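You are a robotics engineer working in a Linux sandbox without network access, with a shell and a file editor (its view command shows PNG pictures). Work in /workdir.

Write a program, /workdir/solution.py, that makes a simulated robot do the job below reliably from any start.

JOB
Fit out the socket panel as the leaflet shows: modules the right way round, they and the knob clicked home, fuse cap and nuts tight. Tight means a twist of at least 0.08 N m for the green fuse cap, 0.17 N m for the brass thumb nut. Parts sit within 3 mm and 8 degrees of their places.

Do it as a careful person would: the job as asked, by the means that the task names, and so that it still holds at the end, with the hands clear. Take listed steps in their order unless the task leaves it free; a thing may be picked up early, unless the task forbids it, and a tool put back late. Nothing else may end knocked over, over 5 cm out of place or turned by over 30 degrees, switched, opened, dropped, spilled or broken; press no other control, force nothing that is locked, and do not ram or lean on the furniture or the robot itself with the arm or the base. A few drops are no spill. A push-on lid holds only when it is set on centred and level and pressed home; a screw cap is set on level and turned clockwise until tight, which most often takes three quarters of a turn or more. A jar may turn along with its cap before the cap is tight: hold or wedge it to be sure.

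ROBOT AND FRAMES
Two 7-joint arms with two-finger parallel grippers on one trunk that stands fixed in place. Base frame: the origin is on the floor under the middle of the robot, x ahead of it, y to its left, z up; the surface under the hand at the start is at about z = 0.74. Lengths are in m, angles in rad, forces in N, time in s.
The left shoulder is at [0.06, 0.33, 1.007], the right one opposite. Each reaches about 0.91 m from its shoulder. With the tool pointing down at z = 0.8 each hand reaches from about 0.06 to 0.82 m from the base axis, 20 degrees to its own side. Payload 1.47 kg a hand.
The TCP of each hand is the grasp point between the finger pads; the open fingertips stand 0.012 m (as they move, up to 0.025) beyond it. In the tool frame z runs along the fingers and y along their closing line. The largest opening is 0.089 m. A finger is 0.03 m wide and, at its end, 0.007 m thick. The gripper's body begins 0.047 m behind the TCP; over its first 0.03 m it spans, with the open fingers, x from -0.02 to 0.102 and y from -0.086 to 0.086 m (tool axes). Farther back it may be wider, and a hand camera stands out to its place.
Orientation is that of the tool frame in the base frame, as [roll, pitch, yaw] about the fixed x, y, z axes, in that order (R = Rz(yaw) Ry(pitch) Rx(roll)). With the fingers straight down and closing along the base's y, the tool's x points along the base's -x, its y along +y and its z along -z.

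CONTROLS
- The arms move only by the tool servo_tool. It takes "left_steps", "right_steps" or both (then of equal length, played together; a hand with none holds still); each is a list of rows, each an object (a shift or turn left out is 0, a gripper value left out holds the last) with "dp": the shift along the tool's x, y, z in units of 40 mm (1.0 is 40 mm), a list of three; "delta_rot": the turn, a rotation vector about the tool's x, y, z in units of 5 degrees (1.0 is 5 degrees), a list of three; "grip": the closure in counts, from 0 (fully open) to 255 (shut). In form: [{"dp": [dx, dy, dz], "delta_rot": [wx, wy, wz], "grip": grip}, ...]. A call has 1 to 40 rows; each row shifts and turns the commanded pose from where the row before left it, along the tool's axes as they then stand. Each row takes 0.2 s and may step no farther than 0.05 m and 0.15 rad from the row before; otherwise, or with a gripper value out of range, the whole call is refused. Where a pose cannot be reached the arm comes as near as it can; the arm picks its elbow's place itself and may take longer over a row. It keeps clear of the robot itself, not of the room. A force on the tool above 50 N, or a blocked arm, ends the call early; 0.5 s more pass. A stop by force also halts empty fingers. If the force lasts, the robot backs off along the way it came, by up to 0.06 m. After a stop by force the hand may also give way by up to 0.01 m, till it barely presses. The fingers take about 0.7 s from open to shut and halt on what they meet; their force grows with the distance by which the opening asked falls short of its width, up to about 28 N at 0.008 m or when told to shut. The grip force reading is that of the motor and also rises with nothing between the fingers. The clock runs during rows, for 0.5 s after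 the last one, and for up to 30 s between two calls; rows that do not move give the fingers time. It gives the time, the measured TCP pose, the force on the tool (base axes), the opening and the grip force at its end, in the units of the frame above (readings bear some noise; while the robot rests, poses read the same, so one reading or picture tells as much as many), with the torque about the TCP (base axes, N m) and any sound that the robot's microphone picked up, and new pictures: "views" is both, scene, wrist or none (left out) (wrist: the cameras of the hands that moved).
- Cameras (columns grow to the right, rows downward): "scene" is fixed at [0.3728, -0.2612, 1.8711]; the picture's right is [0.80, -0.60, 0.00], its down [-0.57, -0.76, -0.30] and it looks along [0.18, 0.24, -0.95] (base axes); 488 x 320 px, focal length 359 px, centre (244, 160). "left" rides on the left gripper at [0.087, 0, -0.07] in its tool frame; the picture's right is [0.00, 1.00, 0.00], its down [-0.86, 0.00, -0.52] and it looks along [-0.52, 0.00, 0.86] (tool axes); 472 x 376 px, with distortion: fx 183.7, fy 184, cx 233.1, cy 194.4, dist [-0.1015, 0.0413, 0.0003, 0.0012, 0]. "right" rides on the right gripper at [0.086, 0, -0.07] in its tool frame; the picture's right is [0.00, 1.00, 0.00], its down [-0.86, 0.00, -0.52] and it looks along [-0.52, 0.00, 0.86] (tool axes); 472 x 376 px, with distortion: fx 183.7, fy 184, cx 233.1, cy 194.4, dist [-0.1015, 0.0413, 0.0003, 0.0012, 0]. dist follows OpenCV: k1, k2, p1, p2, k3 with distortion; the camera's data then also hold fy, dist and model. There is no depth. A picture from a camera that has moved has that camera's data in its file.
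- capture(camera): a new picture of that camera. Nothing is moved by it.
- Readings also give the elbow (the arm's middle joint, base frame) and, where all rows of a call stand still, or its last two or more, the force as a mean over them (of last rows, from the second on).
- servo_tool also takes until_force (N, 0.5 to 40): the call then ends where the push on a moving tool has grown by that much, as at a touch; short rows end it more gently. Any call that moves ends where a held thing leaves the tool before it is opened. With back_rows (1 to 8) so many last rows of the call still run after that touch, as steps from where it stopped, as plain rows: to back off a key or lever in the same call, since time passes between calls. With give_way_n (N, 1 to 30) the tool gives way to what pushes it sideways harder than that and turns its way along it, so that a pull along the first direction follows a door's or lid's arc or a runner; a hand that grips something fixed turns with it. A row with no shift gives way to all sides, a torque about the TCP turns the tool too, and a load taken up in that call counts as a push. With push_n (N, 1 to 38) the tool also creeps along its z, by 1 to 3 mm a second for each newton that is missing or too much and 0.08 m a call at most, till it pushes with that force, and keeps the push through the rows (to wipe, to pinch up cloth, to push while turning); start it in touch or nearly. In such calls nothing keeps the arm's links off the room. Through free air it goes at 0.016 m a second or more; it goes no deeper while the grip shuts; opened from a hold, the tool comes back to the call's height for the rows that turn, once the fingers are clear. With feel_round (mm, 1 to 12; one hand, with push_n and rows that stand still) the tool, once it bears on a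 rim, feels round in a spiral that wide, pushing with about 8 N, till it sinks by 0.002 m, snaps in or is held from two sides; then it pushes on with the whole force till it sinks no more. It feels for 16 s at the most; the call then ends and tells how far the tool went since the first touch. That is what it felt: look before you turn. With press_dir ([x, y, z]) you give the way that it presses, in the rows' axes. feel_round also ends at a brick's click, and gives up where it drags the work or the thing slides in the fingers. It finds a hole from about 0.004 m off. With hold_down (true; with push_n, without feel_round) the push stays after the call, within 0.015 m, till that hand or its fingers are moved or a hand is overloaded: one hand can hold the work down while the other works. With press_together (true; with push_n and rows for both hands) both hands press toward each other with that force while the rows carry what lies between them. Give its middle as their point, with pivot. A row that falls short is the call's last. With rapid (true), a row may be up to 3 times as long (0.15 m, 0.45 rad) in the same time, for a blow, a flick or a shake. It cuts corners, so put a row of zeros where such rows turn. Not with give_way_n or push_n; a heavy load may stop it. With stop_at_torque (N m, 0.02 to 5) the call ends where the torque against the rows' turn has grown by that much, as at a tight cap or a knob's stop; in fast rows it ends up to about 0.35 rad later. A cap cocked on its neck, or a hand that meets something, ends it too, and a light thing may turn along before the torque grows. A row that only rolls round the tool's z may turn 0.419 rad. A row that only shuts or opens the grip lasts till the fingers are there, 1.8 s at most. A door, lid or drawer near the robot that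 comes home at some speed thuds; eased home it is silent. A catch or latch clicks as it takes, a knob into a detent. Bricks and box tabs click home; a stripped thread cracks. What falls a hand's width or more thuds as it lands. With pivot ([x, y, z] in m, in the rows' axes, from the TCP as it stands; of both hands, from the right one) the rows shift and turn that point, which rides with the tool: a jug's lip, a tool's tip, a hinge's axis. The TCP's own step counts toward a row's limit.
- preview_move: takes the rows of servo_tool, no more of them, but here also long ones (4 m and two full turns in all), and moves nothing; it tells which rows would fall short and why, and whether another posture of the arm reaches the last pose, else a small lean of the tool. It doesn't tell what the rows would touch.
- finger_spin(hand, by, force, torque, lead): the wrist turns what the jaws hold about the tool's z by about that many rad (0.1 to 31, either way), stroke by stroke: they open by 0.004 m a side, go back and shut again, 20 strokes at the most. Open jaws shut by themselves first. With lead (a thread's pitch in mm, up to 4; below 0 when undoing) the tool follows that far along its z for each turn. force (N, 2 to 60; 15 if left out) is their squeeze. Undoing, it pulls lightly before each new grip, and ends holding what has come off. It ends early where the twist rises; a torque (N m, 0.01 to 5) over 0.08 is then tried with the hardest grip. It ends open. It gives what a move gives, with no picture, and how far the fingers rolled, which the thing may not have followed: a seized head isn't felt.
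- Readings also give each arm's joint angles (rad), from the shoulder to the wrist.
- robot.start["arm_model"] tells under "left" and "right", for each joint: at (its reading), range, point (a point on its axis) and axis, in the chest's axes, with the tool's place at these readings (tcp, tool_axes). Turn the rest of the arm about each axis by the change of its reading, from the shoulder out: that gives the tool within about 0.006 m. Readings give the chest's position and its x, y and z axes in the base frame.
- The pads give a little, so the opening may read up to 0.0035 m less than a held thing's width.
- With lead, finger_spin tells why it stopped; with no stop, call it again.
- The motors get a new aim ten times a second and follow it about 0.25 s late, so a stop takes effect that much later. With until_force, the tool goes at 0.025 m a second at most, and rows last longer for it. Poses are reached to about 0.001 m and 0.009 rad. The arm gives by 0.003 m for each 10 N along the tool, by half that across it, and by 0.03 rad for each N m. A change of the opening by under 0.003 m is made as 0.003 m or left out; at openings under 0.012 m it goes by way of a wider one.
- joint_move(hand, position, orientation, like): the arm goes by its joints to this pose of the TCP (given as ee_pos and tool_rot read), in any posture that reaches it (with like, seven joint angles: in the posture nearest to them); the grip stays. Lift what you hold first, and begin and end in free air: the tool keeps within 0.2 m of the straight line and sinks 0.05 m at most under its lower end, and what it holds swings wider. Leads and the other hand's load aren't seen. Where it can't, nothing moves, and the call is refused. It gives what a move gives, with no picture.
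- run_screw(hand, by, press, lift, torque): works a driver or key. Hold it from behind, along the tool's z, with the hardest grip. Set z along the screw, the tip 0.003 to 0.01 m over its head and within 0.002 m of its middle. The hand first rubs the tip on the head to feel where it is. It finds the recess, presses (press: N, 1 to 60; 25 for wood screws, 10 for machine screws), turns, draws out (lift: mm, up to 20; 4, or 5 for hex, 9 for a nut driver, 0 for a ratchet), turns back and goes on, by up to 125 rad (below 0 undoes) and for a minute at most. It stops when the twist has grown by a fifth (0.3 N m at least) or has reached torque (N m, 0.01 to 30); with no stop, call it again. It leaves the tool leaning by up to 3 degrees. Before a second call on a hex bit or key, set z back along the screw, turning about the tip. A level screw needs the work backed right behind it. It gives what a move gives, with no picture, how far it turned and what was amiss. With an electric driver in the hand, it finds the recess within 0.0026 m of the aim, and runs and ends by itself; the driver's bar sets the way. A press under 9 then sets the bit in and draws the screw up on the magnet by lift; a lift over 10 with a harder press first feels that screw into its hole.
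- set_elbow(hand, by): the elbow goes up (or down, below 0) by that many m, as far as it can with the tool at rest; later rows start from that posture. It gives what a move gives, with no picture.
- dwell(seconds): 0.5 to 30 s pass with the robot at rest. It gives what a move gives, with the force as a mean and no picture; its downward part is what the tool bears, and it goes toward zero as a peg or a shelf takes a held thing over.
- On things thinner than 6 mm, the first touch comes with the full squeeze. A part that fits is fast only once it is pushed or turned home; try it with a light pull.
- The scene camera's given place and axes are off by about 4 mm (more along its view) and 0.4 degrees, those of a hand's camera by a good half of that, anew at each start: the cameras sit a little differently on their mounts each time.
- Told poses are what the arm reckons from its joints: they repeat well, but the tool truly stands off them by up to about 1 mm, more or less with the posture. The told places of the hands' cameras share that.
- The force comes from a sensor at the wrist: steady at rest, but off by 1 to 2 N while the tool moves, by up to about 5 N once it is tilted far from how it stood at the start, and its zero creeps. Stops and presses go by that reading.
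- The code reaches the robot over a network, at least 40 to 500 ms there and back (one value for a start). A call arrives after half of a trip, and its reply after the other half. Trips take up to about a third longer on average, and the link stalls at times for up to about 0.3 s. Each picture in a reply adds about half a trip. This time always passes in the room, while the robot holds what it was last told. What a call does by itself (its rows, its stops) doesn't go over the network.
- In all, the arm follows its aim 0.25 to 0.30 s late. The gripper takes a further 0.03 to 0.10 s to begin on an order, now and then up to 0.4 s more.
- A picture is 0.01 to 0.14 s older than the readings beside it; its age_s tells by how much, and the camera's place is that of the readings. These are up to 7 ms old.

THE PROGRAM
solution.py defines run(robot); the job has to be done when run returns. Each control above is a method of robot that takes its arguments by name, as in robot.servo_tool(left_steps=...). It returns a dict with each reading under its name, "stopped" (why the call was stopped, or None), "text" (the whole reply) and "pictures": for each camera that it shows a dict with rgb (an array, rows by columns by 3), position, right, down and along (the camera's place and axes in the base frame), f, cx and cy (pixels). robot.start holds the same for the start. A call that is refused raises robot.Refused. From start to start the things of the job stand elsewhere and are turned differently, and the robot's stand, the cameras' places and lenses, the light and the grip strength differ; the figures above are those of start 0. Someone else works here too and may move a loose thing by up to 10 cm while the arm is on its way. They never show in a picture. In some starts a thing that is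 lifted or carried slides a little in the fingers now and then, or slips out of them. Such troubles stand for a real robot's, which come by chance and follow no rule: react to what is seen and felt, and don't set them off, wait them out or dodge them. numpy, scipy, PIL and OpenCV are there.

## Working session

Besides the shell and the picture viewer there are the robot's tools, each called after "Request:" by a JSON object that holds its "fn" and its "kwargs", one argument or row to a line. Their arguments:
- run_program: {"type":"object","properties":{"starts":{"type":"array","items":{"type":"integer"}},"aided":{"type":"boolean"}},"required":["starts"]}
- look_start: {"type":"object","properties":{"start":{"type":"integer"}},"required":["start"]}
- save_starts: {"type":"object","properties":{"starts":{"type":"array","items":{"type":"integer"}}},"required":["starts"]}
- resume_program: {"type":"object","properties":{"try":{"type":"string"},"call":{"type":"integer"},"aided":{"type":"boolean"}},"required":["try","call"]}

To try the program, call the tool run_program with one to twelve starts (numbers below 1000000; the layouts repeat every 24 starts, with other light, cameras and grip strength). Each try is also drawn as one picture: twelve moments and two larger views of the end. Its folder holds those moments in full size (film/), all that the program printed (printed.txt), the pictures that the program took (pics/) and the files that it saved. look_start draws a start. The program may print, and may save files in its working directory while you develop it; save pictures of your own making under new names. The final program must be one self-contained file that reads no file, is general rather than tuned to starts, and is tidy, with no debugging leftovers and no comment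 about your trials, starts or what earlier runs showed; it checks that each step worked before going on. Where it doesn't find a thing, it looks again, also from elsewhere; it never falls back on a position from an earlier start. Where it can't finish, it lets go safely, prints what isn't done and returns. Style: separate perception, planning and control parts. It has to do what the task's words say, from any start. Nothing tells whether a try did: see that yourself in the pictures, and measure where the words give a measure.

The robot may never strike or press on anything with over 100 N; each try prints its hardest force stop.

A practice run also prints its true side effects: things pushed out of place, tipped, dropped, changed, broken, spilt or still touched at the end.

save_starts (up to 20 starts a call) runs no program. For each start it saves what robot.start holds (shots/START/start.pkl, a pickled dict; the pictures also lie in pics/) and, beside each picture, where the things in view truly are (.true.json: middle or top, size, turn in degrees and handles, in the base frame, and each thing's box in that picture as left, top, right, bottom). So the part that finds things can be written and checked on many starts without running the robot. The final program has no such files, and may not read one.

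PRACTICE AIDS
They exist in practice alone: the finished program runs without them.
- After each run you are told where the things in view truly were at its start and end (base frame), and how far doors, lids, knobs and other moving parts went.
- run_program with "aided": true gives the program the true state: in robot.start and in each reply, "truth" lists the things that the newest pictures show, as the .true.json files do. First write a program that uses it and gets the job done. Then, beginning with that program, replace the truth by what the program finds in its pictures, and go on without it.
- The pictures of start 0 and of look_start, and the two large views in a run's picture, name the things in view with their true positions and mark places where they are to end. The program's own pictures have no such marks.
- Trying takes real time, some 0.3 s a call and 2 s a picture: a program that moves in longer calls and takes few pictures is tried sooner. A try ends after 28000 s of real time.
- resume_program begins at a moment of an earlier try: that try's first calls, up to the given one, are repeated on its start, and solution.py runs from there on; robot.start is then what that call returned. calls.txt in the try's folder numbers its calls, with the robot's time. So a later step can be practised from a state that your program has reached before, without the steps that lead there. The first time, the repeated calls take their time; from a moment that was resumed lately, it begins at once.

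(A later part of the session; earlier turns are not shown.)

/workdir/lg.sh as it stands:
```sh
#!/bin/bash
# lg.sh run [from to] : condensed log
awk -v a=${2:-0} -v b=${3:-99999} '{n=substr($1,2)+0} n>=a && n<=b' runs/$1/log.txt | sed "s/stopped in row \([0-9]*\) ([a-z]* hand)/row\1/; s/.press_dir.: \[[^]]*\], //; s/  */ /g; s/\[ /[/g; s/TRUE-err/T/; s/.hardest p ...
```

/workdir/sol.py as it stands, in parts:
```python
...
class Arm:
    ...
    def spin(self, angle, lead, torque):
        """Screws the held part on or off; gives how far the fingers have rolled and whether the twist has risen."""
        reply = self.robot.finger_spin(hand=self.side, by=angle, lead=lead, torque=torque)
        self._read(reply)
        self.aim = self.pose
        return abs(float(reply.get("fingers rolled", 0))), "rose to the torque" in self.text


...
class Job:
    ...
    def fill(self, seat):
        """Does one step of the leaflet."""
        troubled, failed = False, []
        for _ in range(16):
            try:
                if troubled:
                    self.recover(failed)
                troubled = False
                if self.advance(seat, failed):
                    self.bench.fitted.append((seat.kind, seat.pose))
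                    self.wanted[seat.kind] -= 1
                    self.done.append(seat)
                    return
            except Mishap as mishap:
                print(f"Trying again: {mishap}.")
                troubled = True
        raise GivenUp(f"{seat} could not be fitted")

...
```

Request:
{"fn": "run_program", "kwargs": {
  "starts": [4,5,6,7,8,9,10,11,12,13,14,15],
  "aided": true
}}

```text
start 4: the program ran to its end; ended at 2586 s after 1032 calls; force stops 1, the hardest at 50 N; side effects: none; picture: runs/017_start4/film.png
truly, at the start (base frame, m): narrow cover plate middle [0.684, -0.076, 0.756], turned -89.0 degrees; wide cover plate middle [0.764, -0.075, 0.756], turned -89.0 degrees; white socket module middle [0.521, -0.377, 0.756], turned -112.0 degrees; white socket module middle [0.434, -0.34, 0.756], turned -4.0 degrees; white socket module middle [0.588, -0.384, 0.756], turned -90.0 degrees; grey charger module middle [0.568, -0.537, 0.756], turned -9.0 degrees; blue timer module middle [0.67, -0.389, 0.761], turned -89.0 degrees; white switch module middle [0.401, 0.067, 0.757], turned -113.0 degrees; white switch module middle [0.428, 0.125, 0.757], turned -55.0 degrees; white switch module middle [0.499, 0.224, 0.751], turned -134.0 degrees; white switch module middle [0.518, 0.284, 0.757], turned -91.0 degrees; red switch module middle [0.643, 0.182, 0.751], turned -29.0 degrees; amber pilot light middle [0.782, 0.2, 0.749], turned -2.0 degrees; black timer knob middle [0.66, -0.48, 0.748], turned -65.0 degrees; green fuse cap middle [0.765, 0.272, 0.754], turned -169.0 degrees; brass thumb nut middle [0.78, -0.335, 0.746], turned 33.0 degrees
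truly, at the end (base frame, m): narrow cover plate middle [0.529, -0.08, 0.774], turned -90.0 degrees; wide cover plate middle [0.597, -0.08, 0.774], turned -90.0 degrees; white socket module middle [0.596, -0.108, 0.77], turned -90.0 degrees; white socket module middle [0.596, -0.051, 0.77], turned -90.0 degrees; white socket module middle [0.596, -0.165, 0.77], turned -90.0 degrees; grey charger module middle [0.596, -0.222, 0.77], turned -90.0 degrees; blue timer module middle [0.596, 0.006, 0.775], turned -90.0 degrees; white switch module middle [0.529, -0.222, 0.771], turned -90.0 degrees; white switch module middle [0.529, -0.165, 0.771], turned -89.0 degrees; white switch module middle [0.529, -0.108, 0.771], turned -90.0 degrees; white switch module middle [0.529, -0.051, 0.771], turned -90.0 degrees; red switch module middle [0.529, 0.063, 0.771], turned -90.0 degrees; amber pilot light middle [0.529, 0.005, 0.771], turned -43.0 degrees; black timer knob middle [0.596, 0.006, 0.795], turned -18.0 degrees; green fuse cap middle [0.596, 0.063, 0.793], turned 164.0 degrees; brass thumb nut middle [0.529, -0.27, 0.784], turned 43.0 degrees
[1029] SKIP the thumb nut at 190 mm in the wide row could not be fitted
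[1031] Not fitted: thumb nut.
done 19 calls 1031 views 280 clock 2586.0 real 3187 elbow y -0.401 retries 18

start 5: the program ran to its end; ended at 1737 s after 569 calls; force stops 0; side effects: none; picture: runs/017_start5/film.png
truly, at the start (base frame, m): narrow cover plate middle [0.707, 0.022, 0.756], turned -87.0 degrees; wide cover plate middle [0.787, 0.026, 0.756], turned -87.0 degrees; white socket module middle [0.549, -0.291, 0.756], turned -103.0 degrees; white socket module middle [0.437, -0.413, 0.756], turned -31.0 degrees; white socket module middle [0.621, -0.252, 0.756], turned -180.0 degrees; grey charger module middle [0.694, -0.441, 0.756], turned 176.0 degrees; blue timer module middle [0.688, -0.239, 0.761], turned -147.0 degrees; white switch module middle [0.425, 0.228, 0.757], turned -88.0 degrees; white switch module middle [0.518, 0.4, 0.751], turned -109.0 degrees; white switch module middle [0.575, 0.298, 0.757], turned -65.0 degrees; white switch module middle [0.491, 0.284, 0.751], turned -102.0 degrees; red switch module middle [0.696, 0.323, 0.757], turned -110.0 degrees; amber pilot light middle [0.878, 0.324, 0.749], turned -122.0 degrees; black timer knob middle [0.559, -0.376, 0.748], turned 83.0 degrees; green fuse cap middle [0.918, 0.372, 0.754], turned 175.0 degrees; brass thumb nut middle [0.675, -0.299, 0.746], turned 83.0 degrees
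truly, at the end (base frame, m): narrow cover plate middle [0.529, 0.02, 0.774], turned -90.0 degrees; wide cover plate middle [0.596, 0.021, 0.774], turned -90.0 degrees; white socket module middle [0.596, 0.049, 0.77], turned -90.0 degrees; white socket module middle [0.596, -0.065, 0.77], turned -90.0 degrees; white socket module middle [0.596, -0.008, 0.77], turned -90.0 degrees; grey charger module middle [0.596, -0.122, 0.77], turned -90.0 degrees; blue timer module middle [0.596, 0.106, 0.775], turned -90.0 degrees; white switch module middle [0.529, -0.122, 0.771], turned -90.0 degrees; white switch module middle [0.529, 0.049, 0.771], turned -90.0 degrees; white switch module middle [0.529, -0.008, 0.771], turned -89.0 degrees; white switch module middle [0.529, -0.065, 0.771], turned -90.0 degrees; red switch module middle [0.529, 0.163, 0.771], turned -90.0 degrees; amber pilot light middle [0.529, 0.106, 0.771], turned -47.0 degrees; black timer knob middle [0.596, 0.106, 0.795], turned 127.0 degrees; green fuse cap middle [0.596, 0.163, 0.793], turned 88.0 degrees; brass thumb nut middle [0.529, -0.17, 0.784], turned 82.0 degrees
[569] The panel is fitted out.
done 20 calls 569 views 71 clock 1737.0 real 2413 elbow y -0.373 retries None

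start 6: the program ran to its end; ended at 2239 s after 647 calls; force stops 0; side effects: none; picture: runs/017_start6/film.png
truly, at the start (base frame, m): white cartridge fuse middle [0.793, 0.298, 0.76], turned 80.0 degrees; narrow cover plate middle [0.707, 0.024, 0.756], turned -95.0 degrees; wide cover plate middle [0.787, 0.017, 0.756], turned -95.0 degrees; white socket module middle [0.509, -0.241, 0.756], turned -102.0 degrees; white socket module middle [0.397, -0.272, 0.756], turned -92.0 degrees; white socket module middle [0.581, -0.298, 0.756], turned -114.0 degrees; grey charger module middle [0.59, -0.406, 0.756], turned 95.0 degrees; blue timer module middle [0.669, -0.226, 0.761], turned -76.0 degrees; white switch module middle [0.406, 0.242, 0.757], turned -68.0 degrees; white switch module middle [0.418, 0.443, 0.751], turned -102.0 degrees; white switch module middle [0.52, 0.323, 0.757], turned -86.0 degrees; white switch module middle [0.622, 0.389, 0.757], turned -101.0 degrees; red switch module middle [0.729, 0.298, 0.751], turned 133.0 degrees; amber pilot light middle [0.466, 0.184, 0.749], turned -100.0 degrees; black timer knob middle [0.781, -0.34, 0.748], turned 118.0 degrees; green fuse cap middle [0.72, 0.415, 0.754], turned 67.0 degrees
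truly, at the end (base frame, m): narrow cover plate middle [0.529, 0.02, 0.774], turned -90.0 degrees; wide cover plate middle [0.596, 0.02, 0.774], turned -90.0 degrees; white socket module middle [0.596, 0.048, 0.77], turned -90.0 degrees; white socket module middle [0.596, -0.009, 0.77], turned -90.0 degrees; white socket module middle [0.596, -0.066, 0.77], turned -90.0 degrees; grey charger module middle [0.596, -0.123, 0.77], turned -90.0 degrees; blue timer module middle [0.596, 0.106, 0.775], turned -89.0 degrees; white switch module middle [0.529, -0.122, 0.771], turned -90.0 degrees; white switch module middle [0.529, -0.009, 0.771], turned -90.0 degrees; white switch module middle [0.529, -0.065, 0.771], turned -90.0 degrees; white switch module middle [0.529, 0.048, 0.771], turned -90.0 degrees; red switch module middle [0.529, 0.163, 0.771], turned -91.0 degrees; amber pilot light middle [0.529, 0.106, 0.771], turned 90.0 degrees; black timer knob middle [0.596, 0.106, 0.795], turned 172.0 degrees; green fuse cap middle [0.596, 0.163, 0.793], turned 88.0 degrees; brass thumb nut middle [0.529, -0.17, 0.784], turned 113.0 degrees
[645] The panel is fitted out.
done 20 calls 645 views 81 clock 2239.4 real 2925 elbow y -0.3521 retries 5

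start 7: the program ran to its end; ended at 2720 s after 1099 calls; force stops 0; side effects: none; picture: runs/017_start7/film.png
truly, at the start (base frame, m): white cartridge fuse middle [0.685, 0.338, 0.76], turned 119.0 degrees; narrow cover plate middle [0.687, 0.012, 0.756], turned -88.0 degrees; wide cover plate middle [0.767, 0.015, 0.756], turned -88.0 degrees; white socket module middle [0.448, -0.202, 0.756], turned -114.0 degrees; white socket module middle [0.498, -0.376, 0.756], turned -92.0 degrees; white socket module middle [0.609, -0.268, 0.756], turned -119.0 degrees; grey charger module middle [0.644, -0.425, 0.756], turned -51.0 degrees; blue timer module middle [0.692, -0.257, 0.761], turned -95.0 degrees; white switch module middle [0.48, 0.267, 0.757], turned -85.0 degrees; white switch module middle [0.428, 0.382, 0.751], turned -64.0 degrees; white switch module middle [0.541, 0.291, 0.751], turned 60.0 degrees; white switch module middle [0.536, 0.365, 0.757], turned -125.0 degrees; red switch module middle [0.711, 0.268, 0.751], turned -31.0 degrees; amber pilot light middle [0.446, 0.187, 0.749], turned 150.0 degrees; black timer knob middle [0.759, -0.357, 0.748], turned 139.0 degrees; green fuse cap middle [0.703, 0.399, 0.754], turned 104.0 degrees
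truly, at the end (base frame, m): narrow cover plate middle [0.529, 0.02, 0.774], turned -90.0 degrees; wide cover plate middle [0.596, 0.02, 0.774], turned -90.0 degrees; white socket module middle [0.596, 0.049, 0.77], turned -90.0 degrees; white socket module middle [0.596, -0.065, 0.77], turned -90.0 degrees; white socket module middle [0.596, -0.008, 0.77], turned -90.0 degrees; grey charger module middle [0.596, -0.122, 0.77], turned -90.0 degrees; blue timer module middle [0.596, 0.106, 0.775], turned -90.0 degrees; white switch module middle [0.529, -0.122, 0.771], turned -90.0 degrees; white switch module middle [0.529, -0.008, 0.771], turned -90.0 degrees; white switch module middle [0.529, -0.065, 0.771], turned -90.0 degrees; white switch module middle [0.529, 0.049, 0.771], turned -90.0 degrees; red switch module middle [0.529, 0.163, 0.771], turned -90.0 degrees; amber pilot light middle [0.529, 0.106, 0.771], turned -70.0 degrees; black timer knob middle [0.596, 0.106, 0.795], turned -179.0 degrees; green fuse cap middle [0.596, 0.163, 0.793], turned 33.0 degrees; brass thumb nut middle [0.529, -0.17, 0.784], turned 56.0 degrees
[1095] SKIP the thumb nut at 190 mm in the wide row could not be fitted
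[1097] Not fitted: thumb nut.
done 19 calls 1097 views 285 clock 2719.8 real 3318 elbow y -0.3639 retries 17

start 8: the program ran to its end; ended at 2114 s after 683 calls; force stops 0; side effects: none; picture: runs/017_start8/film.png
truly, at the start (base frame, m): white cartridge fuse middle [0.771, 0.335, 0.76], turned 77.0 degrees; narrow cover plate middle [0.693, 0.073, 0.756], turned -89.0 degrees; wide cover plate middle [0.773, 0.075, 0.756], turned -89.0 degrees; white socket module middle [0.539, -0.303, 0.756], turned 104.0 degrees; white socket module middle [0.43, -0.395, 0.756], turned -49.0 degrees; white socket module middle [0.554, -0.21, 0.756], turned -104.0 degrees; grey charger module middle [0.624, -0.38, 0.756], turned 179.0 degrees; blue timer module middle [0.662, -0.246, 0.761], turned -79.0 degrees; white switch module middle [0.523, 0.374, 0.757], turned -79.0 degrees; white switch module middle [0.458, 0.455, 0.751], turned -177.0 degrees; white switch module middle [0.586, 0.323, 0.751], turned -83.0 degrees; white switch module middle [0.668, 0.458, 0.751], turned -81.0 degrees; red switch module middle [0.676, 0.357, 0.757], turned -78.0 degrees; amber pilot light middle [0.579, 0.402, 0.749], turned -74.0 degrees; black timer knob middle [0.686, -0.319, 0.748], turned 81.0 degrees; green fuse cap middle [0.789, 0.422, 0.754], turned -41.0 degrees
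truly, at the end (base frame, m): narrow cover plate middle [0.529, 0.069, 0.774], turned -90.0 degrees; wide cover plate middle [0.596, 0.07, 0.774], turned -90.0 degrees; white socket module middle [0.596, 0.041, 0.77], turned -90.0 degrees; white socket module middle [0.596, -0.016, 0.77], turned -90.0 degrees; white socket module middle [0.596, 0.098, 0.77], turned -90.0 degrees; grey charger module middle [0.596, -0.073, 0.77], turned -90.0 degrees; blue timer module middle [0.596, 0.156, 0.775], turned -90.0 degrees; white switch module middle [0.529, -0.015, 0.771], turned -90.0 degrees; white switch module middle [0.529, 0.042, 0.771], turned -90.0 degrees; white switch module middle [0.529, -0.073, 0.771], turned -90.0 degrees; white switch module middle [0.529, 0.098, 0.771], turned -89.0 degrees; red switch module middle [0.529, 0.213, 0.771], turned -90.0 degrees; amber pilot light middle [0.529, 0.156, 0.771], turned 106.0 degrees; black timer knob middle [0.596, 0.156, 0.795], turned 152.0 degrees; green fuse cap middle [0.596, 0.212, 0.793], turned -67.0 degrees; brass thumb nut middle [0.529, -0.12, 0.784], turned 19.0 degrees
[681] The panel is fitted out.
done 20 calls 681 views 91 clock 2113.6 real 2694 elbow y -0.3491 retries 4

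start 9: the program ran to its end; ended at 674 s after 318 calls; force stops 0; side effects: none; picture: runs/017_start9/film.png
truly, at the start (base frame, m): white cartridge fuse middle [0.648, 0.334, 0.76], turned 94.0 degrees; narrow cover plate middle [0.709, -0.046, 0.756], turned -89.0 degrees; wide cover plate middle [0.789, -0.044, 0.756], turned -89.0 degrees; white socket module middle [0.539, -0.33, 0.756], turned -100.0 degrees; white socket module middle [0.469, -0.368, 0.756], turned 41.0 degrees; white socket module middle [0.61, -0.315, 0.756], turned -74.0 degrees; grey charger module middle [0.622, -0.413, 0.756], turned 36.0 degrees; blue timer module middle [0.679, -0.323, 0.761], turned -80.0 degrees; white switch module middle [0.434, 0.234, 0.757], turned -96.0 degrees; white switch module middle [0.472, 0.342, 0.757], turned -103.0 degrees; white switch module middle [0.612, 0.199, 0.751], turned 162.0 degrees; white switch module middle [0.483, 0.279, 0.757], turned -103.0 degrees; red switch module middle [0.573, 0.247, 0.757], turned -85.0 degrees; amber pilot light middle [0.442, 0.072, 0.749], turned -37.0 degrees; black timer knob middle [0.781, -0.426, 0.748], turned -10.0 degrees; green fuse cap middle [0.715, 0.398, 0.754], turned 44.0 degrees
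truly, at the end (base frame, m): narrow cover plate middle [0.709, -0.046, 0.756], turned -89.0 degrees; wide cover plate middle [0.789, -0.044, 0.756], turned -89.0 degrees; white socket module middle [0.596, -0.002, 0.77], turned -90.0 degrees; white socket module middle [0.596, -0.059, 0.77], turned -90.0 degrees; white socket module middle [0.596, -0.115, 0.77], turned -90.0 degrees; grey charger module middle [0.596, -0.173, 0.77], turned -90.0 degrees; blue timer module middle [0.596, 0.055, 0.775], turned -90.0 degrees; white switch module middle [0.529, -0.173, 0.771], turned -90.0 degrees; white switch module middle [0.472, 0.342, 0.757], turned -103.0 degrees; white switch module middle [0.612, 0.199, 0.751], turned 162.0 degrees; white switch module middle [0.483, 0.279, 0.757], turned -103.0 degrees; red switch module middle [0.573, 0.247, 0.757], turned -85.0 degrees; amber pilot light middle [0.442, 0.072, 0.749], turned -37.0 degrees; black timer knob middle [0.781, -0.426, 0.748], turned -10.0 degrees; green fuse cap middle [0.715, 0.398, 0.754], turned 44.0 degrees; brass thumb nut middle [0.751, -0.288, 0.746], turned 89.0 degrees
[237] SKIP the white switch at -86 mm in the narrow row could not be fitted
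[317] SKIP the white switch at -28 mm in the narrow row could not be fitted
[317] Stopping: the white switch at -28 mm in the narrow row could not be fitted.
[318] Not fitted: white switch, white switch, white switch, pilot light, red switch, timer knob, fuse, fuse cap, narrow plate, wide plate, thumb nut, thumb nut, thumb nut, thumb nut.
done 6 calls 318 views 92 clock 674.1 real 1201 elbow y -0.3601 retries 32

start 10: the program ran to its end; ended at 2681 s after 1079 calls; force stops 0; side effects: none; picture: runs/017_start10/film.png
truly, at the start (base frame, m): white cartridge fuse middle [0.679, 0.379, 0.76], turned 77.0 degrees; narrow cover plate middle [0.714, 0.064, 0.756], turned -91.0 degrees; wide cover plate middle [0.794, 0.063, 0.756], turned -91.0 degrees; white socket module middle [0.446, -0.197, 0.756], turned -122.0 degrees; white socket module middle [0.478, -0.273, 0.756], turned -116.0 degrees; white socket module middle [0.593, -0.301, 0.756], turned -108.0 degrees; grey charger module middle [0.524, -0.409, 0.756], turned 149.0 degrees; blue timer module middle [0.688, -0.294, 0.761], turned 26.0 degrees; white switch module middle [0.404, 0.209, 0.751], turned 61.0 degrees; white switch module middle [0.403, 0.357, 0.751], turned 43.0 degrees; white switch module middle [0.604, 0.281, 0.751], turned -80.0 degrees; white switch module middle [0.596, 0.395, 0.757], turned -74.0 degrees; red switch module middle [0.681, 0.3, 0.757], turned -94.0 degrees; amber pilot light middle [0.442, 0.277, 0.749], turned 174.0 degrees; black timer knob middle [0.688, -0.446, 0.748], turned 155.0 degrees; green fuse cap middle [0.868, 0.304, 0.754], turned -161.0 degrees
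truly, at the end (base frame, m): narrow cover plate middle [0.529, 0.02, 0.774], turned -90.0 degrees; wide cover plate middle [0.596, 0.02, 0.774], turned -90.0 degrees; white socket module middle [0.596, 0.049, 0.77], turned -90.0 degrees; white socket module middle [0.596, -0.008, 0.77], turned -90.0 degrees; white socket module middle [0.596, -0.065, 0.77], turned -89.0 degrees; grey charger module middle [0.596, -0.122, 0.77], turned -90.0 degrees; blue timer module middle [0.596, 0.106, 0.775], turned -90.0 degrees; white switch module middle [0.529, -0.122, 0.771], turned -90.0 degrees; white switch module middle [0.529, -0.008, 0.771], turned -90.0 degrees; white switch module middle [0.529, -0.065, 0.771], turned -90.0 degrees; white switch module middle [0.529, 0.049, 0.772], turned -91.0 degrees; red switch module middle [0.529, 0.163, 0.771], turned -90.0 degrees; amber pilot light middle [0.529, 0.106, 0.771], turned -71.0 degrees; black timer knob middle [0.596, 0.106, 0.795], turned -150.0 degrees; green fuse cap middle [0.596, 0.163, 0.793], turned 126.0 degrees; brass thumb nut middle [0.529, -0.17, 0.784], turned -6.0 degrees
[1074] SKIP the thumb nut at 190 mm in the wide row could not be fitted
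[1076] Not fitted: thumb nut.
done 19 calls 1076 views 284 clock 2681.4 real 3222 elbow y -0.3721 retries 18

start 11: the program ran to its end; ended at 1564 s after 691 calls; force stops 0; side effects: none; picture: runs/017_start11/film.png
truly, at the start (base frame, m): narrow cover plate middle [0.7, 0.02, 0.756], turned -90.0 degrees; wide cover plate middle [0.78, 0.02, 0.756], turned -90.0 degrees; white socket module middle [0.461, -0.267, 0.756], turned -107.0 degrees; white socket module middle [0.426, -0.341, 0.756], turned -132.0 degrees; white socket module middle [0.574, -0.268, 0.756], turned -40.0 degrees; grey charger module middle [0.631, -0.36, 0.756], turned -103.0 degrees; blue timer module middle [0.675, -0.27, 0.761], turned -87.0 degrees; white switch module middle [0.433, 0.241, 0.757], turned -55.0 degrees; white switch module middle [0.38, 0.359, 0.757], turned -94.0 degrees; white switch module middle [0.544, 0.27, 0.751], turned -173.0 degrees; white switch module middle [0.592, 0.379, 0.751], turned 174.0 degrees; red switch module middle [0.673, 0.275, 0.751], turned -107.0 degrees; amber pilot light middle [0.39, 0.04, 0.749], turned 143.0 degrees; black timer knob middle [0.761, -0.352, 0.748], turned 5.0 degrees; green fuse cap middle [0.726, 0.452, 0.754], turned 178.0 degrees; brass thumb nut middle [0.685, -0.216, 0.746], turned -176.0 degrees
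truly, at the end (base frame, m): narrow cover plate middle [0.529, 0.02, 0.774], turned -90.0 degrees; wide cover plate middle [0.597, 0.021, 0.774], turned -90.0 degrees; white socket module middle [0.596, 0.049, 0.77], turned -90.0 degrees; white socket module middle [0.596, -0.065, 0.77], turned -90.0 degrees; white socket module middle [0.596, -0.008, 0.77], turned -90.0 degrees; grey charger module middle [0.596, -0.122, 0.77], turned -90.0 degrees; blue timer module middle [0.596, 0.106, 0.775], turned -90.0 degrees; white switch module middle [0.529, -0.122, 0.771], turned -91.0 degrees; white switch module middle [0.529, -0.008, 0.771], turned -89.0 degrees; white switch module middle [0.529, -0.065, 0.771], turned -89.0 degrees; white switch module middle [0.529, 0.049, 0.771], turned -90.0 degrees; red switch module middle [0.529, 0.163, 0.771], turned -90.0 degrees; black timer knob middle [0.596, 0.106, 0.795], turned 54.0 degrees; green fuse cap middle [0.596, 0.163, 0.793], turned -147.0 degrees; brass thumb nut middle [0.529, -0.17, 0.784], turned 172.0 degrees; brass thumb nut middle [0.835, -0.256, 0.746], turned 46.0 degrees
[688] SKIP the thumb nut is out of reach
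[689] SKIP the thumb nut is out of reach
[689] Stopping: the thumb nut is out of reach.
[690] Not fitted: thumb nut, thumb nut, thumb nut.
done 17 calls 690 views 94 clock 1563.9 real 2095 elbow y -0.3422 retries 18

start 12: the program ran to its end; ended at 2099 s after 692 calls; force stops 0; side effects: none; picture: runs/017_start12/film.png
truly, at the start (base frame, m): narrow cover plate middle [0.704, 0.044, 0.756], turned -87.0 degrees; wide cover plate middle [0.784, 0.048, 0.756], turned -87.0 degrees; white socket module middle [0.448, -0.198, 0.756], turned -94.0 degrees; white socket module middle [0.491, -0.339, 0.756], turned -81.0 degrees; white socket module middle [0.581, -0.278, 0.756], turned -86.0 degrees; grey charger module middle [0.618, -0.357, 0.756], turned -114.0 degrees; blue timer module middle [0.69, -0.291, 0.761], turned -68.0 degrees; white switch module middle [0.577, 0.29, 0.757], turned -88.0 degrees; white switch module middle [0.481, 0.353, 0.757], turned -73.0 degrees; white switch module middle [0.634, 0.251, 0.751], turned -92.0 degrees; white switch module middle [0.6, 0.348, 0.757], turned -111.0 degrees; red switch module middle [0.656, 0.349, 0.757], turned -104.0 degrees; amber pilot light middle [0.563, 0.423, 0.749], turned -100.0 degrees; black timer knob middle [0.717, -0.369, 0.748], turned 1.0 degrees; green fuse cap middle [0.811, 0.293, 0.754], turned 0.0 degrees; brass thumb nut middle [0.788, -0.202, 0.746], turned -180.0 degrees
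truly, at the end (base frame, m): narrow cover plate middle [0.529, 0.021, 0.774], turned -90.0 degrees; wide cover plate middle [0.596, 0.02, 0.774], turned -90.0 degrees; white socket module middle [0.596, 0.049, 0.77], turned -90.0 degrees; white socket module middle [0.596, -0.065, 0.77], turned -90.0 degrees; white socket module middle [0.596, -0.008, 0.77], turned -90.0 degrees; grey charger module middle [0.596, -0.122, 0.77], turned -90.0 degrees; blue timer module middle [0.596, 0.106, 0.775], turned -90.0 degrees; white switch module middle [0.529, -0.122, 0.771], turned -91.0 degrees; white switch module middle [0.529, -0.008, 0.771], turned -90.0 degrees; white switch module middle [0.529, -0.065, 0.771], turned -90.0 degrees; white switch module middle [0.529, 0.049, 0.771], turned -90.0 degrees; red switch module middle [0.529, 0.163, 0.771], turned -90.0 degrees; amber pilot light middle [0.529, 0.106, 0.771], turned 90.0 degrees; black timer knob middle [0.596, 0.106, 0.795], turned 47.0 degrees; green fuse cap middle [0.596, 0.163, 0.793], turned 31.0 degrees; brass thumb nut middle [0.529, -0.17, 0.784], turned 123.0 degrees
[691] The panel is fitted out.
done 20 calls 691 views 96 clock 2099.3 real 2686 elbow y -0.364 retries 7

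start 13: the program ran to its end; ended at 2271 s after 671 calls; force stops 0; side effects: none; picture: runs/017_start13/film.png
truly, at the start (base frame, m): narrow cover plate middle [0.7, 0.02, 0.756], turned -90.0 degrees; wide cover plate middle [0.78, 0.02, 0.756], turned -90.0 degrees; white socket module middle [0.452, -0.213, 0.756], turned -75.0 degrees; white socket module middle [0.507, -0.325, 0.756], turned -119.0 degrees; white socket module middle [0.574, -0.276, 0.756], turned -88.0 degrees; grey charger module middle [0.706, -0.468, 0.756], turned 88.0 degrees; blue timer module middle [0.674, -0.26, 0.761], turned -46.0 degrees; white switch module middle [0.446, 0.246, 0.757], turned -55.0 degrees; white switch module middle [0.529, 0.409, 0.751], turned 114.0 degrees; white switch module middle [0.506, 0.311, 0.757], turned -92.0 degrees; white switch module middle [0.455, 0.296, 0.757], turned -86.0 degrees; red switch module middle [0.677, 0.286, 0.751], turned -141.0 degrees; amber pilot light middle [0.553, 0.355, 0.749], turned -161.0 degrees; black timer knob middle [0.652, -0.338, 0.748], turned 115.0 degrees; green fuse cap middle [0.658, 0.367, 0.754], turned 116.0 degrees; brass thumb nut middle [0.845, -0.175, 0.746], turned 21.0 degrees
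truly, at the end (base frame, m): narrow cover plate middle [0.529, 0.02, 0.774], turned -90.0 degrees; wide cover plate middle [0.596, 0.02, 0.774], turned -90.0 degrees; white socket module middle [0.596, 0.049, 0.77], turned -90.0 degrees; white socket module middle [0.596, -0.065, 0.77], turned -90.0 degrees; white socket module middle [0.596, -0.008, 0.77], turned -89.0 degrees; grey charger module middle [0.596, -0.122, 0.77], turned -90.0 degrees; blue timer module middle [0.596, 0.106, 0.775], turned -91.0 degrees; white switch module middle [0.529, -0.122, 0.771], turned -90.0 degrees; white switch module middle [0.529, 0.049, 0.771], turned -89.0 degrees; white switch module middle [0.529, -0.008, 0.771], turned -90.0 degrees; white switch module middle [0.529, -0.065, 0.771], turned -90.0 degrees; red switch module middle [0.529, 0.163, 0.771], turned -90.0 degrees; amber pilot light middle [0.529, 0.106, 0.77], turned 92.0 degrees; black timer knob middle [0.596, 0.106, 0.795], turned 156.0 degrees; green fuse cap middle [0.596, 0.163, 0.793], turned 104.0 degrees; brass thumb nut middle [0.596, -0.17, 0.784], turned 84.0 degrees
[670] The panel is fitted out.
done 20 calls 670 views 87 clock 2271.1 real 2881 elbow y -0.383 retries 1

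start 14: the program ran to its end; ended at 2888 s after 1077 calls; force stops 0; side effects: none; picture: runs/017_start14/film.png
truly, at the start (base frame, m): narrow cover plate middle [0.701, 0.026, 0.756], turned -91.0 degrees; wide cover plate middle [0.781, 0.025, 0.756], turned -91.0 degrees; white socket module middle [0.435, -0.157, 0.756], turned -84.0 degrees; white socket module middle [0.491, -0.258, 0.756], turned -66.0 degrees; white socket module middle [0.582, -0.272, 0.756], turned -85.0 degrees; grey charger module middle [0.609, -0.344, 0.756], turned -87.0 degrees; blue timer module middle [0.672, -0.265, 0.761], turned -103.0 degrees; white switch module middle [0.417, 0.278, 0.757], turned -98.0 degrees; white switch module middle [0.499, 0.392, 0.751], turned -61.0 degrees; white switch module middle [0.483, 0.269, 0.757], turned -78.0 degrees; white switch module middle [0.576, 0.312, 0.751], turned -103.0 degrees; red switch module middle [0.642, 0.303, 0.751], turned -160.0 degrees; amber pilot light middle [0.421, 0.088, 0.749], turned 90.0 degrees; black timer knob middle [0.734, -0.383, 0.748], turned 69.0 degrees; green fuse cap middle [0.768, 0.431, 0.754], turned -106.0 degrees; brass thumb nut middle [0.767, -0.229, 0.746], turned -85.0 degrees
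truly, at the end (base frame, m): narrow cover plate middle [0.529, 0.021, 0.774], turned -90.0 degrees; wide cover plate middle [0.596, 0.021, 0.774], turned -90.0 degrees; white socket module middle [0.596, 0.049, 0.77], turned -90.0 degrees; white socket module middle [0.596, -0.008, 0.77], turned -90.0 degrees; white socket module middle [0.596, -0.065, 0.77], turned -90.0 degrees; grey charger module middle [0.596, -0.122, 0.77], turned -90.0 degrees; blue timer module middle [0.596, 0.106, 0.775], turned -90.0 degrees; white switch module middle [0.529, -0.122, 0.771], turned -91.0 degrees; white switch module middle [0.529, 0.049, 0.771], turned -90.0 degrees; white switch module middle [0.529, -0.065, 0.771], turned -90.0 degrees; white switch module middle [0.529, -0.008, 0.771], turned -90.0 degrees; red switch module middle [0.529, 0.163, 0.771], turned -90.0 degrees; amber pilot light middle [0.529, 0.106, 0.771], turned 97.0 degrees; black timer knob middle [0.595, 0.105, 0.795], turned 117.0 degrees; green fuse cap middle [0.596, 0.163, 0.793], turned -131.0 degrees; brass thumb nut middle [0.529, -0.17, 0.784], turned -80.0 degrees
[1074] SKIP the thumb nut at 190 mm in the wide row could not be fitted
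[1076] Not fitted: thumb nut.
done 19 calls 1076 views 284 clock 2888.0 real 3408 elbow y -0.348 retries 22

start 15: the program did not end by itself; ended at 295 s after 164 calls; force stops 0; side effects: none; picture: runs/017_start15/film.png
truly, at the start (base frame, m): narrow cover plate middle [0.705, 0.019, 0.756], turned -90.0 degrees; wide cover plate middle [0.785, 0.02, 0.756], turned -90.0 degrees; white socket module middle [0.446, -0.174, 0.756], turned -101.0 degrees; white socket module middle [0.387, -0.33, 0.756], turned -129.0 degrees; white socket module middle [0.473, -0.244, 0.756], turned -96.0 degrees; grey charger module middle [0.636, -0.419, 0.756], turned -158.0 degrees; blue timer module middle [0.689, -0.24, 0.761], turned -86.0 degrees; white switch module middle [0.504, 0.281, 0.757], turned -123.0 degrees; white switch module middle [0.401, 0.354, 0.751], turned -96.0 degrees; white switch module middle [0.667, 0.331, 0.757], turned -98.0 degrees; white switch module middle [0.507, 0.369, 0.757], turned -60.0 degrees; red switch module middle [0.667, 0.275, 0.751], turned -143.0 degrees; amber pilot light middle [0.359, 0.039, 0.749], turned 176.0 degrees; black timer knob middle [0.74, -0.36, 0.748], turned 161.0 degrees; green fuse cap middle [0.618, 0.402, 0.754], turned 20.0 degrees; brass thumb nut middle [0.769, -0.214, 0.746], turned 94.0 degrees
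truly, at the end (base frame, m): narrow cover plate middle [0.705, 0.019, 0.756], turned -90.0 degrees; wide cover plate middle [0.785, 0.02, 0.756], turned -90.0 degrees; white socket module middle [0.596, 0.049, 0.77], turned -90.0 degrees; white socket module middle [0.596, -0.065, 0.77], turned -90.0 degrees; white socket module middle [0.596, -0.008, 0.77], turned -91.0 degrees; grey charger module middle [0.596, -0.122, 0.77], turned -90.0 degrees; blue timer module middle [0.596, 0.106, 0.775], turned -90.0 degrees; white switch module middle [0.529, -0.122, 0.771], turned -90.0 degrees; white switch module middle [0.401, 0.354, 0.751], turned -96.0 degrees; white switch module middle [0.667, 0.331, 0.757], turned -98.0 degrees; white switch module middle [0.507, 0.369, 0.757], turned -60.0 degrees; red switch module middle [0.667, 0.275, 0.751], turned -143.0 degrees; amber pilot light middle [0.359, 0.039, 0.749], turned 176.0 degrees; black timer knob middle [0.74, -0.36, 0.748], turned 161.0 degrees; green fuse cap middle [0.618, 0.402, 0.754], turned 20.0 degrees; brass thumb nut middle [0.769, -0.214, 0.746], turned 94.0 degrees
```

```bash
cd /workdir; for s in 4 5 6 7 8 9 10 11 12 13 14 15; do echo "== $s"; grep PRINT runs/017_start$s/log.txt | sed 's/PRINT //; s/Trying again: //; s/^\[\([0-9]*\) [0-9]*s\]/\1/' | awk '{k=$0; sub(/^[0-9]* /,"",k); if(k==p){n++} else {if(n>0) print "   (x" n " more)"; n=0; print}; p=k} END{if(n>0) print "   (x" n " more)"}' | cut -c1-150 | head -24; done; cat runs/017_start15/printed.txt | tail -5; tail -5 runs/017_start15/log.txt | cut -c1-250
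```

```text
== 4
36 the socket is not where it was.
489 the thumb nut at -190 mm in the wide row is gone.
624 the thumb nut was not found.
   (x15 more)
1029 SKIP the thumb nut at 190 mm in the wide row could not be fitted
1031 Not fitted: thumb nut.
== 5
569 The panel is fitted out.
== 6
71 the fingers did not close on the socket as planned.
77 the socket is not where it was.
297 the left arm was stopped (left hand): the held thing left the tool.
526 the right arm was stopped (right hand): the held thing left the tool.
606 the left arm was stopped in row 2 (left hand): the held thing left the tool.
645 The panel is fitted out.
== 7
541 the thumb nut at -190 mm in the wide row is gone.
690 the thumb nut was not found.
   (x15 more)
1095 SKIP the thumb nut at 190 mm in the wide row could not be fitted
1097 Not fitted: thumb nut.
== 8
141 the left arm was stopped (left hand): the held thing left the tool.
161 the right arm was stopped (right hand): the held thing left the tool.
218 the white switch is not where it was.
648 the left arm was stopped in row 2 (left hand): the held thing left the tool.
681 The panel is fitted out.
== 9
162 the white switch is not where it was.
   (x15 more)
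237 SKIP the white switch at -86 mm in the narrow row could not be fitted
242 the white switch is not where it was.
   (x15 more)
317 SKIP the white switch at -28 mm in the narrow row could not be fitted
317 Stopping: the white switch at -28 mm in the narrow row could not be fitted.
318 Not fitted: white switch, white switch, white switch, pilot light, red switch, timer knob, fuse, fuse cap, narrow plate, wide plate, thumb nut, th
== 10
167 the fingers did not close on the white switch as planned.
533 the thumb nut at -190 mm in the wide row is gone.
669 the thumb nut was not found.
   (x15 more)
1074 SKIP the thumb nut at 190 mm in the wide row could not be fitted
1076 Not fitted: thumb nut.
== 11
145 the fingers did not close on the white switch as planned.
   (x12 more)
378 the white switch is not where it was.
427 the right arm was stopped in row 3 (right hand): the held thing left the tool.
478 the fingers did not close on the red switch as planned.
624 the left arm was stopped in row 2 (left hand): the held thing left the tool.
684 the right arm was stopped in row 1 (right hand): the held thing left the tool.
688 SKIP the thumb nut is out of reach
   (x1 more)
689 Stopping: the thumb nut is out of reach.
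690 Not fitted: thumb nut, thumb nut, thumb nut.
== 12
92 the right arm was stopped (right hand): the held thing left the tool.
216 the white switch is not where it was.
442 the left arm was stopped (left hand): the held thing left the tool.
453 the fingers did not close on the wide plate as planned.
460 the wide plate is not where it was.
628 the right arm was stopped (right hand): the held thing left the tool.
   (x1 more)
691 The panel is fitted out.
== 13
369 the left arm was stopped (left hand): the held thing left the tool.
670 The panel is fitted out.
== 14
53 the socket is not where it was.
168 the fingers did not close on the white switch as planned.
237 the white switch has been moved.
507 the thumb nut at -190 mm in the wide row is gone.
550 there is no clear way for the right arm.
   (x1 more)
669 the thumb nut was not found.
   (x15 more)
1074 SKIP the thumb nut at 190 mm in the wide row could not be fitted
1076 Not fitted: thumb nut.
== 15
144 the white switch is not where it was.
   (x1 more)
[163 295s]     joint l 0  p [401.2 335.3 817.9] F [ 0.4  0.2 -0.2] w88.8 q [ 11  -7  -6 153 -25  39 -64] 
[163 295s] TRIM d[ 0.1 -0.4  0.1] r[-0.1, 0.02, -0.18] -> d[ 0.1 -0.4  0.1] r[-0.1, 0.02, -0.18]
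[164 295s]   view 34 left
[164 295s] AGAIN True 0.52/0.55 d[-0.1 -0.2 -0. ] r[0.0, 0.0, -0.22] TRUE-err [-0.7 -0.4  0. ] yaw -96.0 tilt 90 foot 0.74
[164 295s] ORIENT True [-0.1 -1.  -0. ] [-1.   0.1  0. ]
```

```bash
cd /workdir && for s in 4 7 10 14 5 6 8 12 13; do echo "== $s"; ALL=1 ./lg.sh 017_start$s | awk '/===== the thumb nut at -190 mm in the wide/{f=1} /===== the thumb nut at 190|is gone/{f=0} f' | awk '/feel_round/{g=1;next} g' | grep -v "TRIM" | awk '/finge/{print prev; print} {prev=$0}' | sed 's/{by: 25, lead: 0.8, torque: 0.26}//; s/the twist at the wrist rose to the torque asked for/ROSE/; s/fingers rolled/rolled/; s/F \[[^]]*\]//' | paste - - | cut -c1-200; done
```

```text
== 4
485 r 2 p [595.6 -269. 816.9]  w34.3 	486 finge r 0  p [595.3 -269.7 814.8]  w36.7 [rolled: 18.884, strokes: 8]
488 r 2 p [596.4 -269.2 814.8]  w34.0 	489 finge r 0  p [595.3 -270.2 816.4]  w0.0 [rolled: 15.219, strokes: 7, stopped: the grip shut on nothing]
== 7
527 r 2 p [596.3 -169.6 816.6]  w34.3 	528 finge r 0  p [595.4 -169.8 815.5]  w37.1 [rolled: 20.246, strokes: 7]
530 r 2 p [595.4 -169.6 814.4]  w34.3 	531 finge r 0  p [595.4 -169.3 813.4]  w37.4 [rolled: 15.708, strokes: 6]
533 r 2 p [596.3 -169.9 812.3]  w34.3 	534 finge r 0  p [595.8 -169.5 812.2]  w37.4 [rolled: 1.902, strokes: 3, stopped: ROSE]
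536 r 2 p [595.8 -169.5 812.2]  w34.3 	537 finge r 0  p [595.6 -169.1 813.1]  w36.4 [rolled: 2.059, strokes: 6, stopped: ROSE]
540 r 2 p [596.4 -169.9 813.3]  w33.6 	541 finge r 0  p [594. -169.5 815.4]  w0.0 [rolled: 1.1, strokes: 2, stopped: the grip shut on nothing]
== 10
532 r 2 p [595.7 -169.5 816.5]  w34.3 	533 finge r 0  p [597.1 -171.5 818.7]  w0.0 [rolled: 10.821, strokes: 4, stopped: the grip shut on nothing]
== 14
503 r 2 p [595.7 -169.5 817.3]  w34.6 	504 finge r 0  p [595.5 -170.1 815.3]  w37.2 [rolled: 20.246, strokes: 7]
506 r 2 p [595.5 -170.1 815.4]  w34.6 	507 finge r 0  p [594.9 -170.6 816.5]  w0.0 [rolled: 9.879, strokes: 5, stopped: the grip shut on nothing]
== 5
472 r 2 p [595.9 -169.1 817.1]  w34.4 	473 finge r 0  p [595.8 -169.9 814. ]  w37.2 [rolled: 20.246, strokes: 7]
475 r 2 p [596.3 -168.9 814. ]  w34.4 	476 finge r 0  p [595.9 -169.7 812.6]  w37.2 [rolled: 15.708, strokes: 6]
479 r 2 p [595.8 -169.7 812.9]  w34.4 	480 finge r 0  p [595.7 -168.8 812.5]  w37.6 [rolled: 1.484, strokes: 3, stopped: ROSE]
482 r 2 p [595.7 -168.9 812.5]  w34.4 	483 finge r 0  p [595.8 -168.9 812.6]  w36.4 [rolled: 0.017, strokes: 2, stopped: ROSE]
== 6
501 r 2 p [596.5 -170.2 817.1]  w34.3 	502 finge r 0  p [596.2 -170.4 815.2]  w37.1 [rolled: 20.246, strokes: 7]
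504 r 2 p [595.4 -170.1 815.1]  w34.3 	505 finge r 0  p [596.2 -170.4 813.2]  w37.4 [rolled: 15.708, strokes: 6]
507 r 2 p [596.2 -170.4 813.2]  w34.3 	508 finge r 0  p [596. -170.4 813. ]  w37.4 [rolled: 1.885, strokes: 3, stopped: ROSE]
510 r 2 p [596. -170.4 813. ]  w34.3 	511 finge r 0  p [596.4 -170.4 813.7]  w36.7 [rolled: 2.042, strokes: 6, stopped: ROSE]
513 r 2 p [596.1 -170.2 812.6]  w33.6 	514 finge r 0  p [596.5 -169.2 813.8]  w37.4 [rolled: 7.016, strokes: 10, stopped: ROSE]
516 r 2 p [596.1 -170.6 812.6]  w34.3 	517 finge r 0  p [596.2 -170.5 812.8]  w37.4 [rolled: 0.0, strokes: 2, stopped: ROSE]
== 8
570 r 2 p [596.4 -119.7 816.4]  w34.7 	571 finge r 0  p [596.2 -119.2 814.4]  w37.5 [rolled: 20.246, strokes: 7]
573 r 2 p [596.2 -119.2 814.4]  w34.4 	574 finge r 0  p [595.7 -119.6 812.6]  w37.2 [rolled: 15.533, strokes: 6]
576 r 2 p [596.6 -119.5 812.6]  w34.4 	577 finge r 0  p [595.9 -119.4 812.5]  w37.5 [rolled: 1.92, strokes: 3, stopped: ROSE]
579 r 2 p [595.9 -119.4 812.5]  w34.4 	580 finge r 0  p [595.9 -119.2 812.5]  w37.5 [rolled: 0.017, strokes: 2, stopped: ROSE]
== 12
566 r 2 p [596.1 -169.5 817. ]  w34.5 	567 finge r 0  p [596.1 -169.6 814.2]  w37.2 [rolled: 20.246, strokes: 7]
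569 r 2 p [596.1 -169.6 814.2]  w34.5 	570 finge r 0  p [595.3 -170. 813. ]  w37.2 [rolled: 15.708, strokes: 6]
572 r 2 p [596.2 -168.7 813. ]  w34.5 	573 finge r 0  p [595.2 -169.3 812.5]  w36.4 [rolled: 1.885, strokes: 3, stopped: ROSE]
575 r 2 p [595.2 -169.3 812.5]  w33.5 	576 finge r 0  p [596. -170.1 812.5]  w36.8 [rolled: 0.506, strokes: 2, stopped: ROSE]
== 13
563 r 2 p [595.4 -169.1 816.9]  w34.4 	564 finge r 0  p [595.3 -169.4 813.6]  w37.1 [rolled: 20.246, strokes: 7]
566 r 2 p [596.4 -169.2 814.8]  w34.4 	567 finge r 0  p [596.1 -168.7 812.3]  w37.6 [rolled: 15.708, strokes: 6]
569 r 2 p [596.1 -168.7 812.3]  w34.4 	570 finge r 0  p [595.6 -169. 812.3]  w36.5 [rolled: 2.304, strokes: 3, stopped: ROSE]
572 r 2 p [595.6 -169. 812.3]  w33.6 	573 finge r 0  p [595.8 -169.3 812.2]  w37.6 [rolled: 4.712, strokes: 7, stopped: ROSE]
575 r 2 p [595.8 -169.4 812.2]  w34.4 	576 finge r 0  p [595.4 -169.4 812.3]  w37.6 [rolled: 3.176, strokes: 4, stopped: ROSE]
578 r 2 p [595.4 -169.3 812.3]  w34.4 	579 finge r 0  p [595.8 -168.6 812.6]  w37.6 [rolled: 4.712, strokes: 4, stopped: ROSE]
581 r 2 p [595.8 -168.6 812.6]  w34.4 	582 finge r 0  p [594.5 -168.9 812.7]  w37.6 [rolled: 1.623, strokes: 5, stopped: ROSE]
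584 r 2 p [595.9 -169.4 812.6]  w34.4 	585 finge r 0  p [596.1 -169.5 812.6]  w36.5 [rolled: 0.017, strokes: 2, stopped: ROSE]
```

```bash
cd /workdir && ./lg.sh 017_start9 150 175 | cut -c1-200; grep SURVEY runs/017_start9/log.txt | cut -c1-900; echo; ./lg.sh 017_start15 130 170 | cut -c1-200
```

```text
150 ===== the white switch at -86 mm in the narrow row real 392
154 view 26 left
154 AGAIN True 0.59/0.40 d[-0.9 0.1 0. ] r[0.0, -0.0, 0.27] T [-0.9 -0. 0. ] yaw 162.0 tilt 90 foot 0.74
154 ORIENT False [-1. 0.2 -0. ] [0.2 1. -0. ]
156 view 27 left
156 AGAIN True 0.60/0.37 d[-0.1 -0.1 0. ] r[0.0, -0.0, 0.49] T [-0.6 -0.3 0. ] yaw 162.0 tilt 90 foot 0.74
156 ORIENT True [-1. 0.2 -0. ] [0.2 1. -0. ]
156 PLAN left (614.3 203.4 767.2 tw261 ln0) w31/45 -> (399.8 4.3 767.2 tw-60 ln0) relay 2.58
159 view 28 left
159 AGAIN False 0.37/0.33 d[0. 0. 0.] r[0.0, 0.0, 0.0] T [-0.4 -0.2 0. ] yaw 162.0 tilt 90 foot 0.74
162 view 29 left
162 SEARCHED white switch [(0.42, array([483.1, 278.9, 755.5])), (0.40, array([471.9, 342.2, 755.5])), (0.53, array([613.3, 197.6, 751. ]))]
162 PRINT Trying again: the white switch is not where it was.
165 view 30 left
165 AGAIN False 0.16/0.17 d[0. 0. 0.] r[0.0, 0.0, 0.0] T [1. -3.3 -0. ] yaw 162.0 tilt 90 foot 0.74
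167 view 31 left
167 SEARCHED white switch [(0.42, array([483.1, 278.9, 755.5])), (0.40, array([471.9, 342.2, 755.5])), (0.54, array([613.3, 197.7, 751. ]))]
167 PRINT Trying again: the white switch is not where it was.
170 view 32 left
170 AGAIN False 0.18/0.16 d[0. 0. 0.] r[0.0, 0.0, 0.0] T [1. -3.2 -0. ] yaw 162.0 tilt 90 foot 0.74
172 view 33 left
172 SEARCHED white switch [(0.42, array([483.1, 278.9, 755.5])), (0.40, array([471.9, 342.2, 755.5])), (0.52, array([613.2, 197.6, 751. ]))]
172 PRINT Trying again: the white switch is not where it was.
175 view 34 left
175 AGAIN False 0.16/0.17 d[0. 0. 0.] r[0.0, 0.0, 0.0] T [1. -3.3 -0. ] yaw 162.0 tilt 90 foot 0.74
[30 60s] SURVEY [562.3 -30.3 740. ] [(array([-0.4, -1.7,  2.3]), array([ 0.2, -0.1, -0.3])), (array([ 1. , -0.4, -5.5]), array([-0.2, -0.1,  0.1]))] 20 [('narrow plate', '0.75', 70, -4), ('wide plate', '0.69', 78, -4), ('fuse cap', '0.65', 71, 39), ('fuse stand', '0.63', 64, 33), ('red switch', '0.62', 57, 24), ('thumb nut', '0.61', 75, -28), ('socket', '0.60', 53, -33), ('thumb nut', '0.59', 85, -30), ('pilot light', '0.59uL', 44, 7), ('thumb nut', '0.59', 80, -47), ('timer knob', '0.58', 78, -42), ('socket', '0.55', 60, -31), ('white switch', '0.53', 43, 23), ('thumb nut', '0.49', 85, -35), ('socket', '0.49', 46, -36), ('timer', '0.49', 67, -32), ('white switch', '0.42', 48, 27), ('white switch', '0.42uL', 61, 19), ('white switch', '0.40', 47, 34), ('charger', '0.36', 62, -41)]

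131 l 13 {uf: 4} p [528.3 -122.2 809.3] F [0.3 0. 0. ] w22.1 [row8: TOUCH]
131 OFFERED d[0.1 -0.5 10.7] r[0.21, 0.11, -0.14]
132 l 13 {push_n: 38, gw: 2} p [528.3 -122. 798. ] F [-0.9 0.7 37.5] w22.1 [heard: snap]
133 l 8 {push_n: 1, gw: 1} p [528.2 -121.8 798. ] F [2. -1.4 2.8] w22.1 
135 ===== the white switch at -86 mm in the narrow row real 358
138 view 24 left
138 AGAIN True 0.53/0.58 d[0.6 0.3 0. ] r[0.0, 0.0, -0.55] T [-0.4 -0.2 -0. ] yaw -96.0 tilt 90 foot 0.74
138 ORIENT True [-0.1 -1. -0. ] [-1. 0.1 -0. ]
138 PLAN left (399.5 344.7 770.0 tw265 ln-18) w32/46 -> (372.2 139.0 766.4 tw-90 ln72) relay 1.54
141 view 25 left
141 AGAIN False 0.40/0.45 d[0. 0. 0.] r[0.0, 0.0, 0.0] T [-0.7 -0.3 -0. ] yaw -96.0 tilt 90 foot 0.74
144 view 26 left
144 SEARCHED white switch [(0.48, array([666.1, 331.1, 755.5])), (0.39, array([505.9, 369.4, 755.5])), (0.55, array([399.9, 355.2, 751. ]))]
144 PRINT Trying again: the white switch is not where it was.
147 view 27 left
147 AGAIN True 0.52/0.60 d[1.7 1.5 -0. ] r[0.0, 0.0, -2.56] T [2.5 1.9 -0. ] yaw -96.0 tilt 90 foot 0.74
147 ORIENT False [-0.1 -1. 0. ] [-1. 0.1 0. ]
149 view 28 left
149 AGAIN True 0.54/0.57 d[-0.3 0.2 -0. ] r[0.0, 0.0, -0.61] T [-0.6 0. 0. ] yaw -96.0 tilt 90 foot 0.74
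149 ORIENT True [-0.1 -1. 0. ] [-1. 0.1 0. ]
149 PLAN left (399.7 344.9 770.0 tw265 ln-18) w32/46 -> (372.2 139.0 766.4 tw-90 ln72) relay 2.14
152 view 29 left
152 AGAIN False 0.37/0.46 d[0. 0. 0.] r[0.0, 0.0, 0.0] T [-0.6 -0.2 0. ] yaw -96.0 tilt 90 foot 0.74
155 view 30 left
155 SEARCHED white switch [(0.48, array([666.1, 331.1, 755.5])), (0.39, array([505.9, 369.4, 755.5])), (0.55, array([400.2, 355. , 751. ]))]
155 PRINT Trying again: the white switch is not where it was.
158 view 31 left
158 AGAIN True 0.72/0.90 d[-0.1 -0.2 -0. ] r[0.0, -0.0, -1.35] T [-0.4 2.7 0. ] yaw -96.0 tilt 90 foot 0.74
158 ORIENT False [1. -0.1 0. ] [-0.1 -1. -0. ]
160 view 32 left
160 AGAIN True 0.52/0.64 d[0.5 1.3 -0. ] r[0.0, 0.0, -1.57] T [1.8 1.4 0. ] yaw -96.0 tilt 90 foot 0.74
160 ORIENT False [-1. 0.1 0. ] [-0.1 -1. -0. ]
162 view 33 left
162 AGAIN True 0.59/0.71 d[0.6 -0.3 0. ] r[0.0, -0.0, -1.92] T [-1.7 1.9 0. ] yaw -96.0 tilt 90 foot 0.74
162 ORIENT False [-0.1 -1. -0. ] [-1. 0.1 0. ]
164 view 34 left
164 AGAIN True 0.52/0.55 d[-0.1 -0.2 -0. ] r[0.0, 0.0, -0.22] T [-0.7 -0.4 0. ] yaw -96.0 tilt 90 foot 0.74
164 ORIENT True [-0.1 -1. -0. ] [-1. 0.1 0. ]
```

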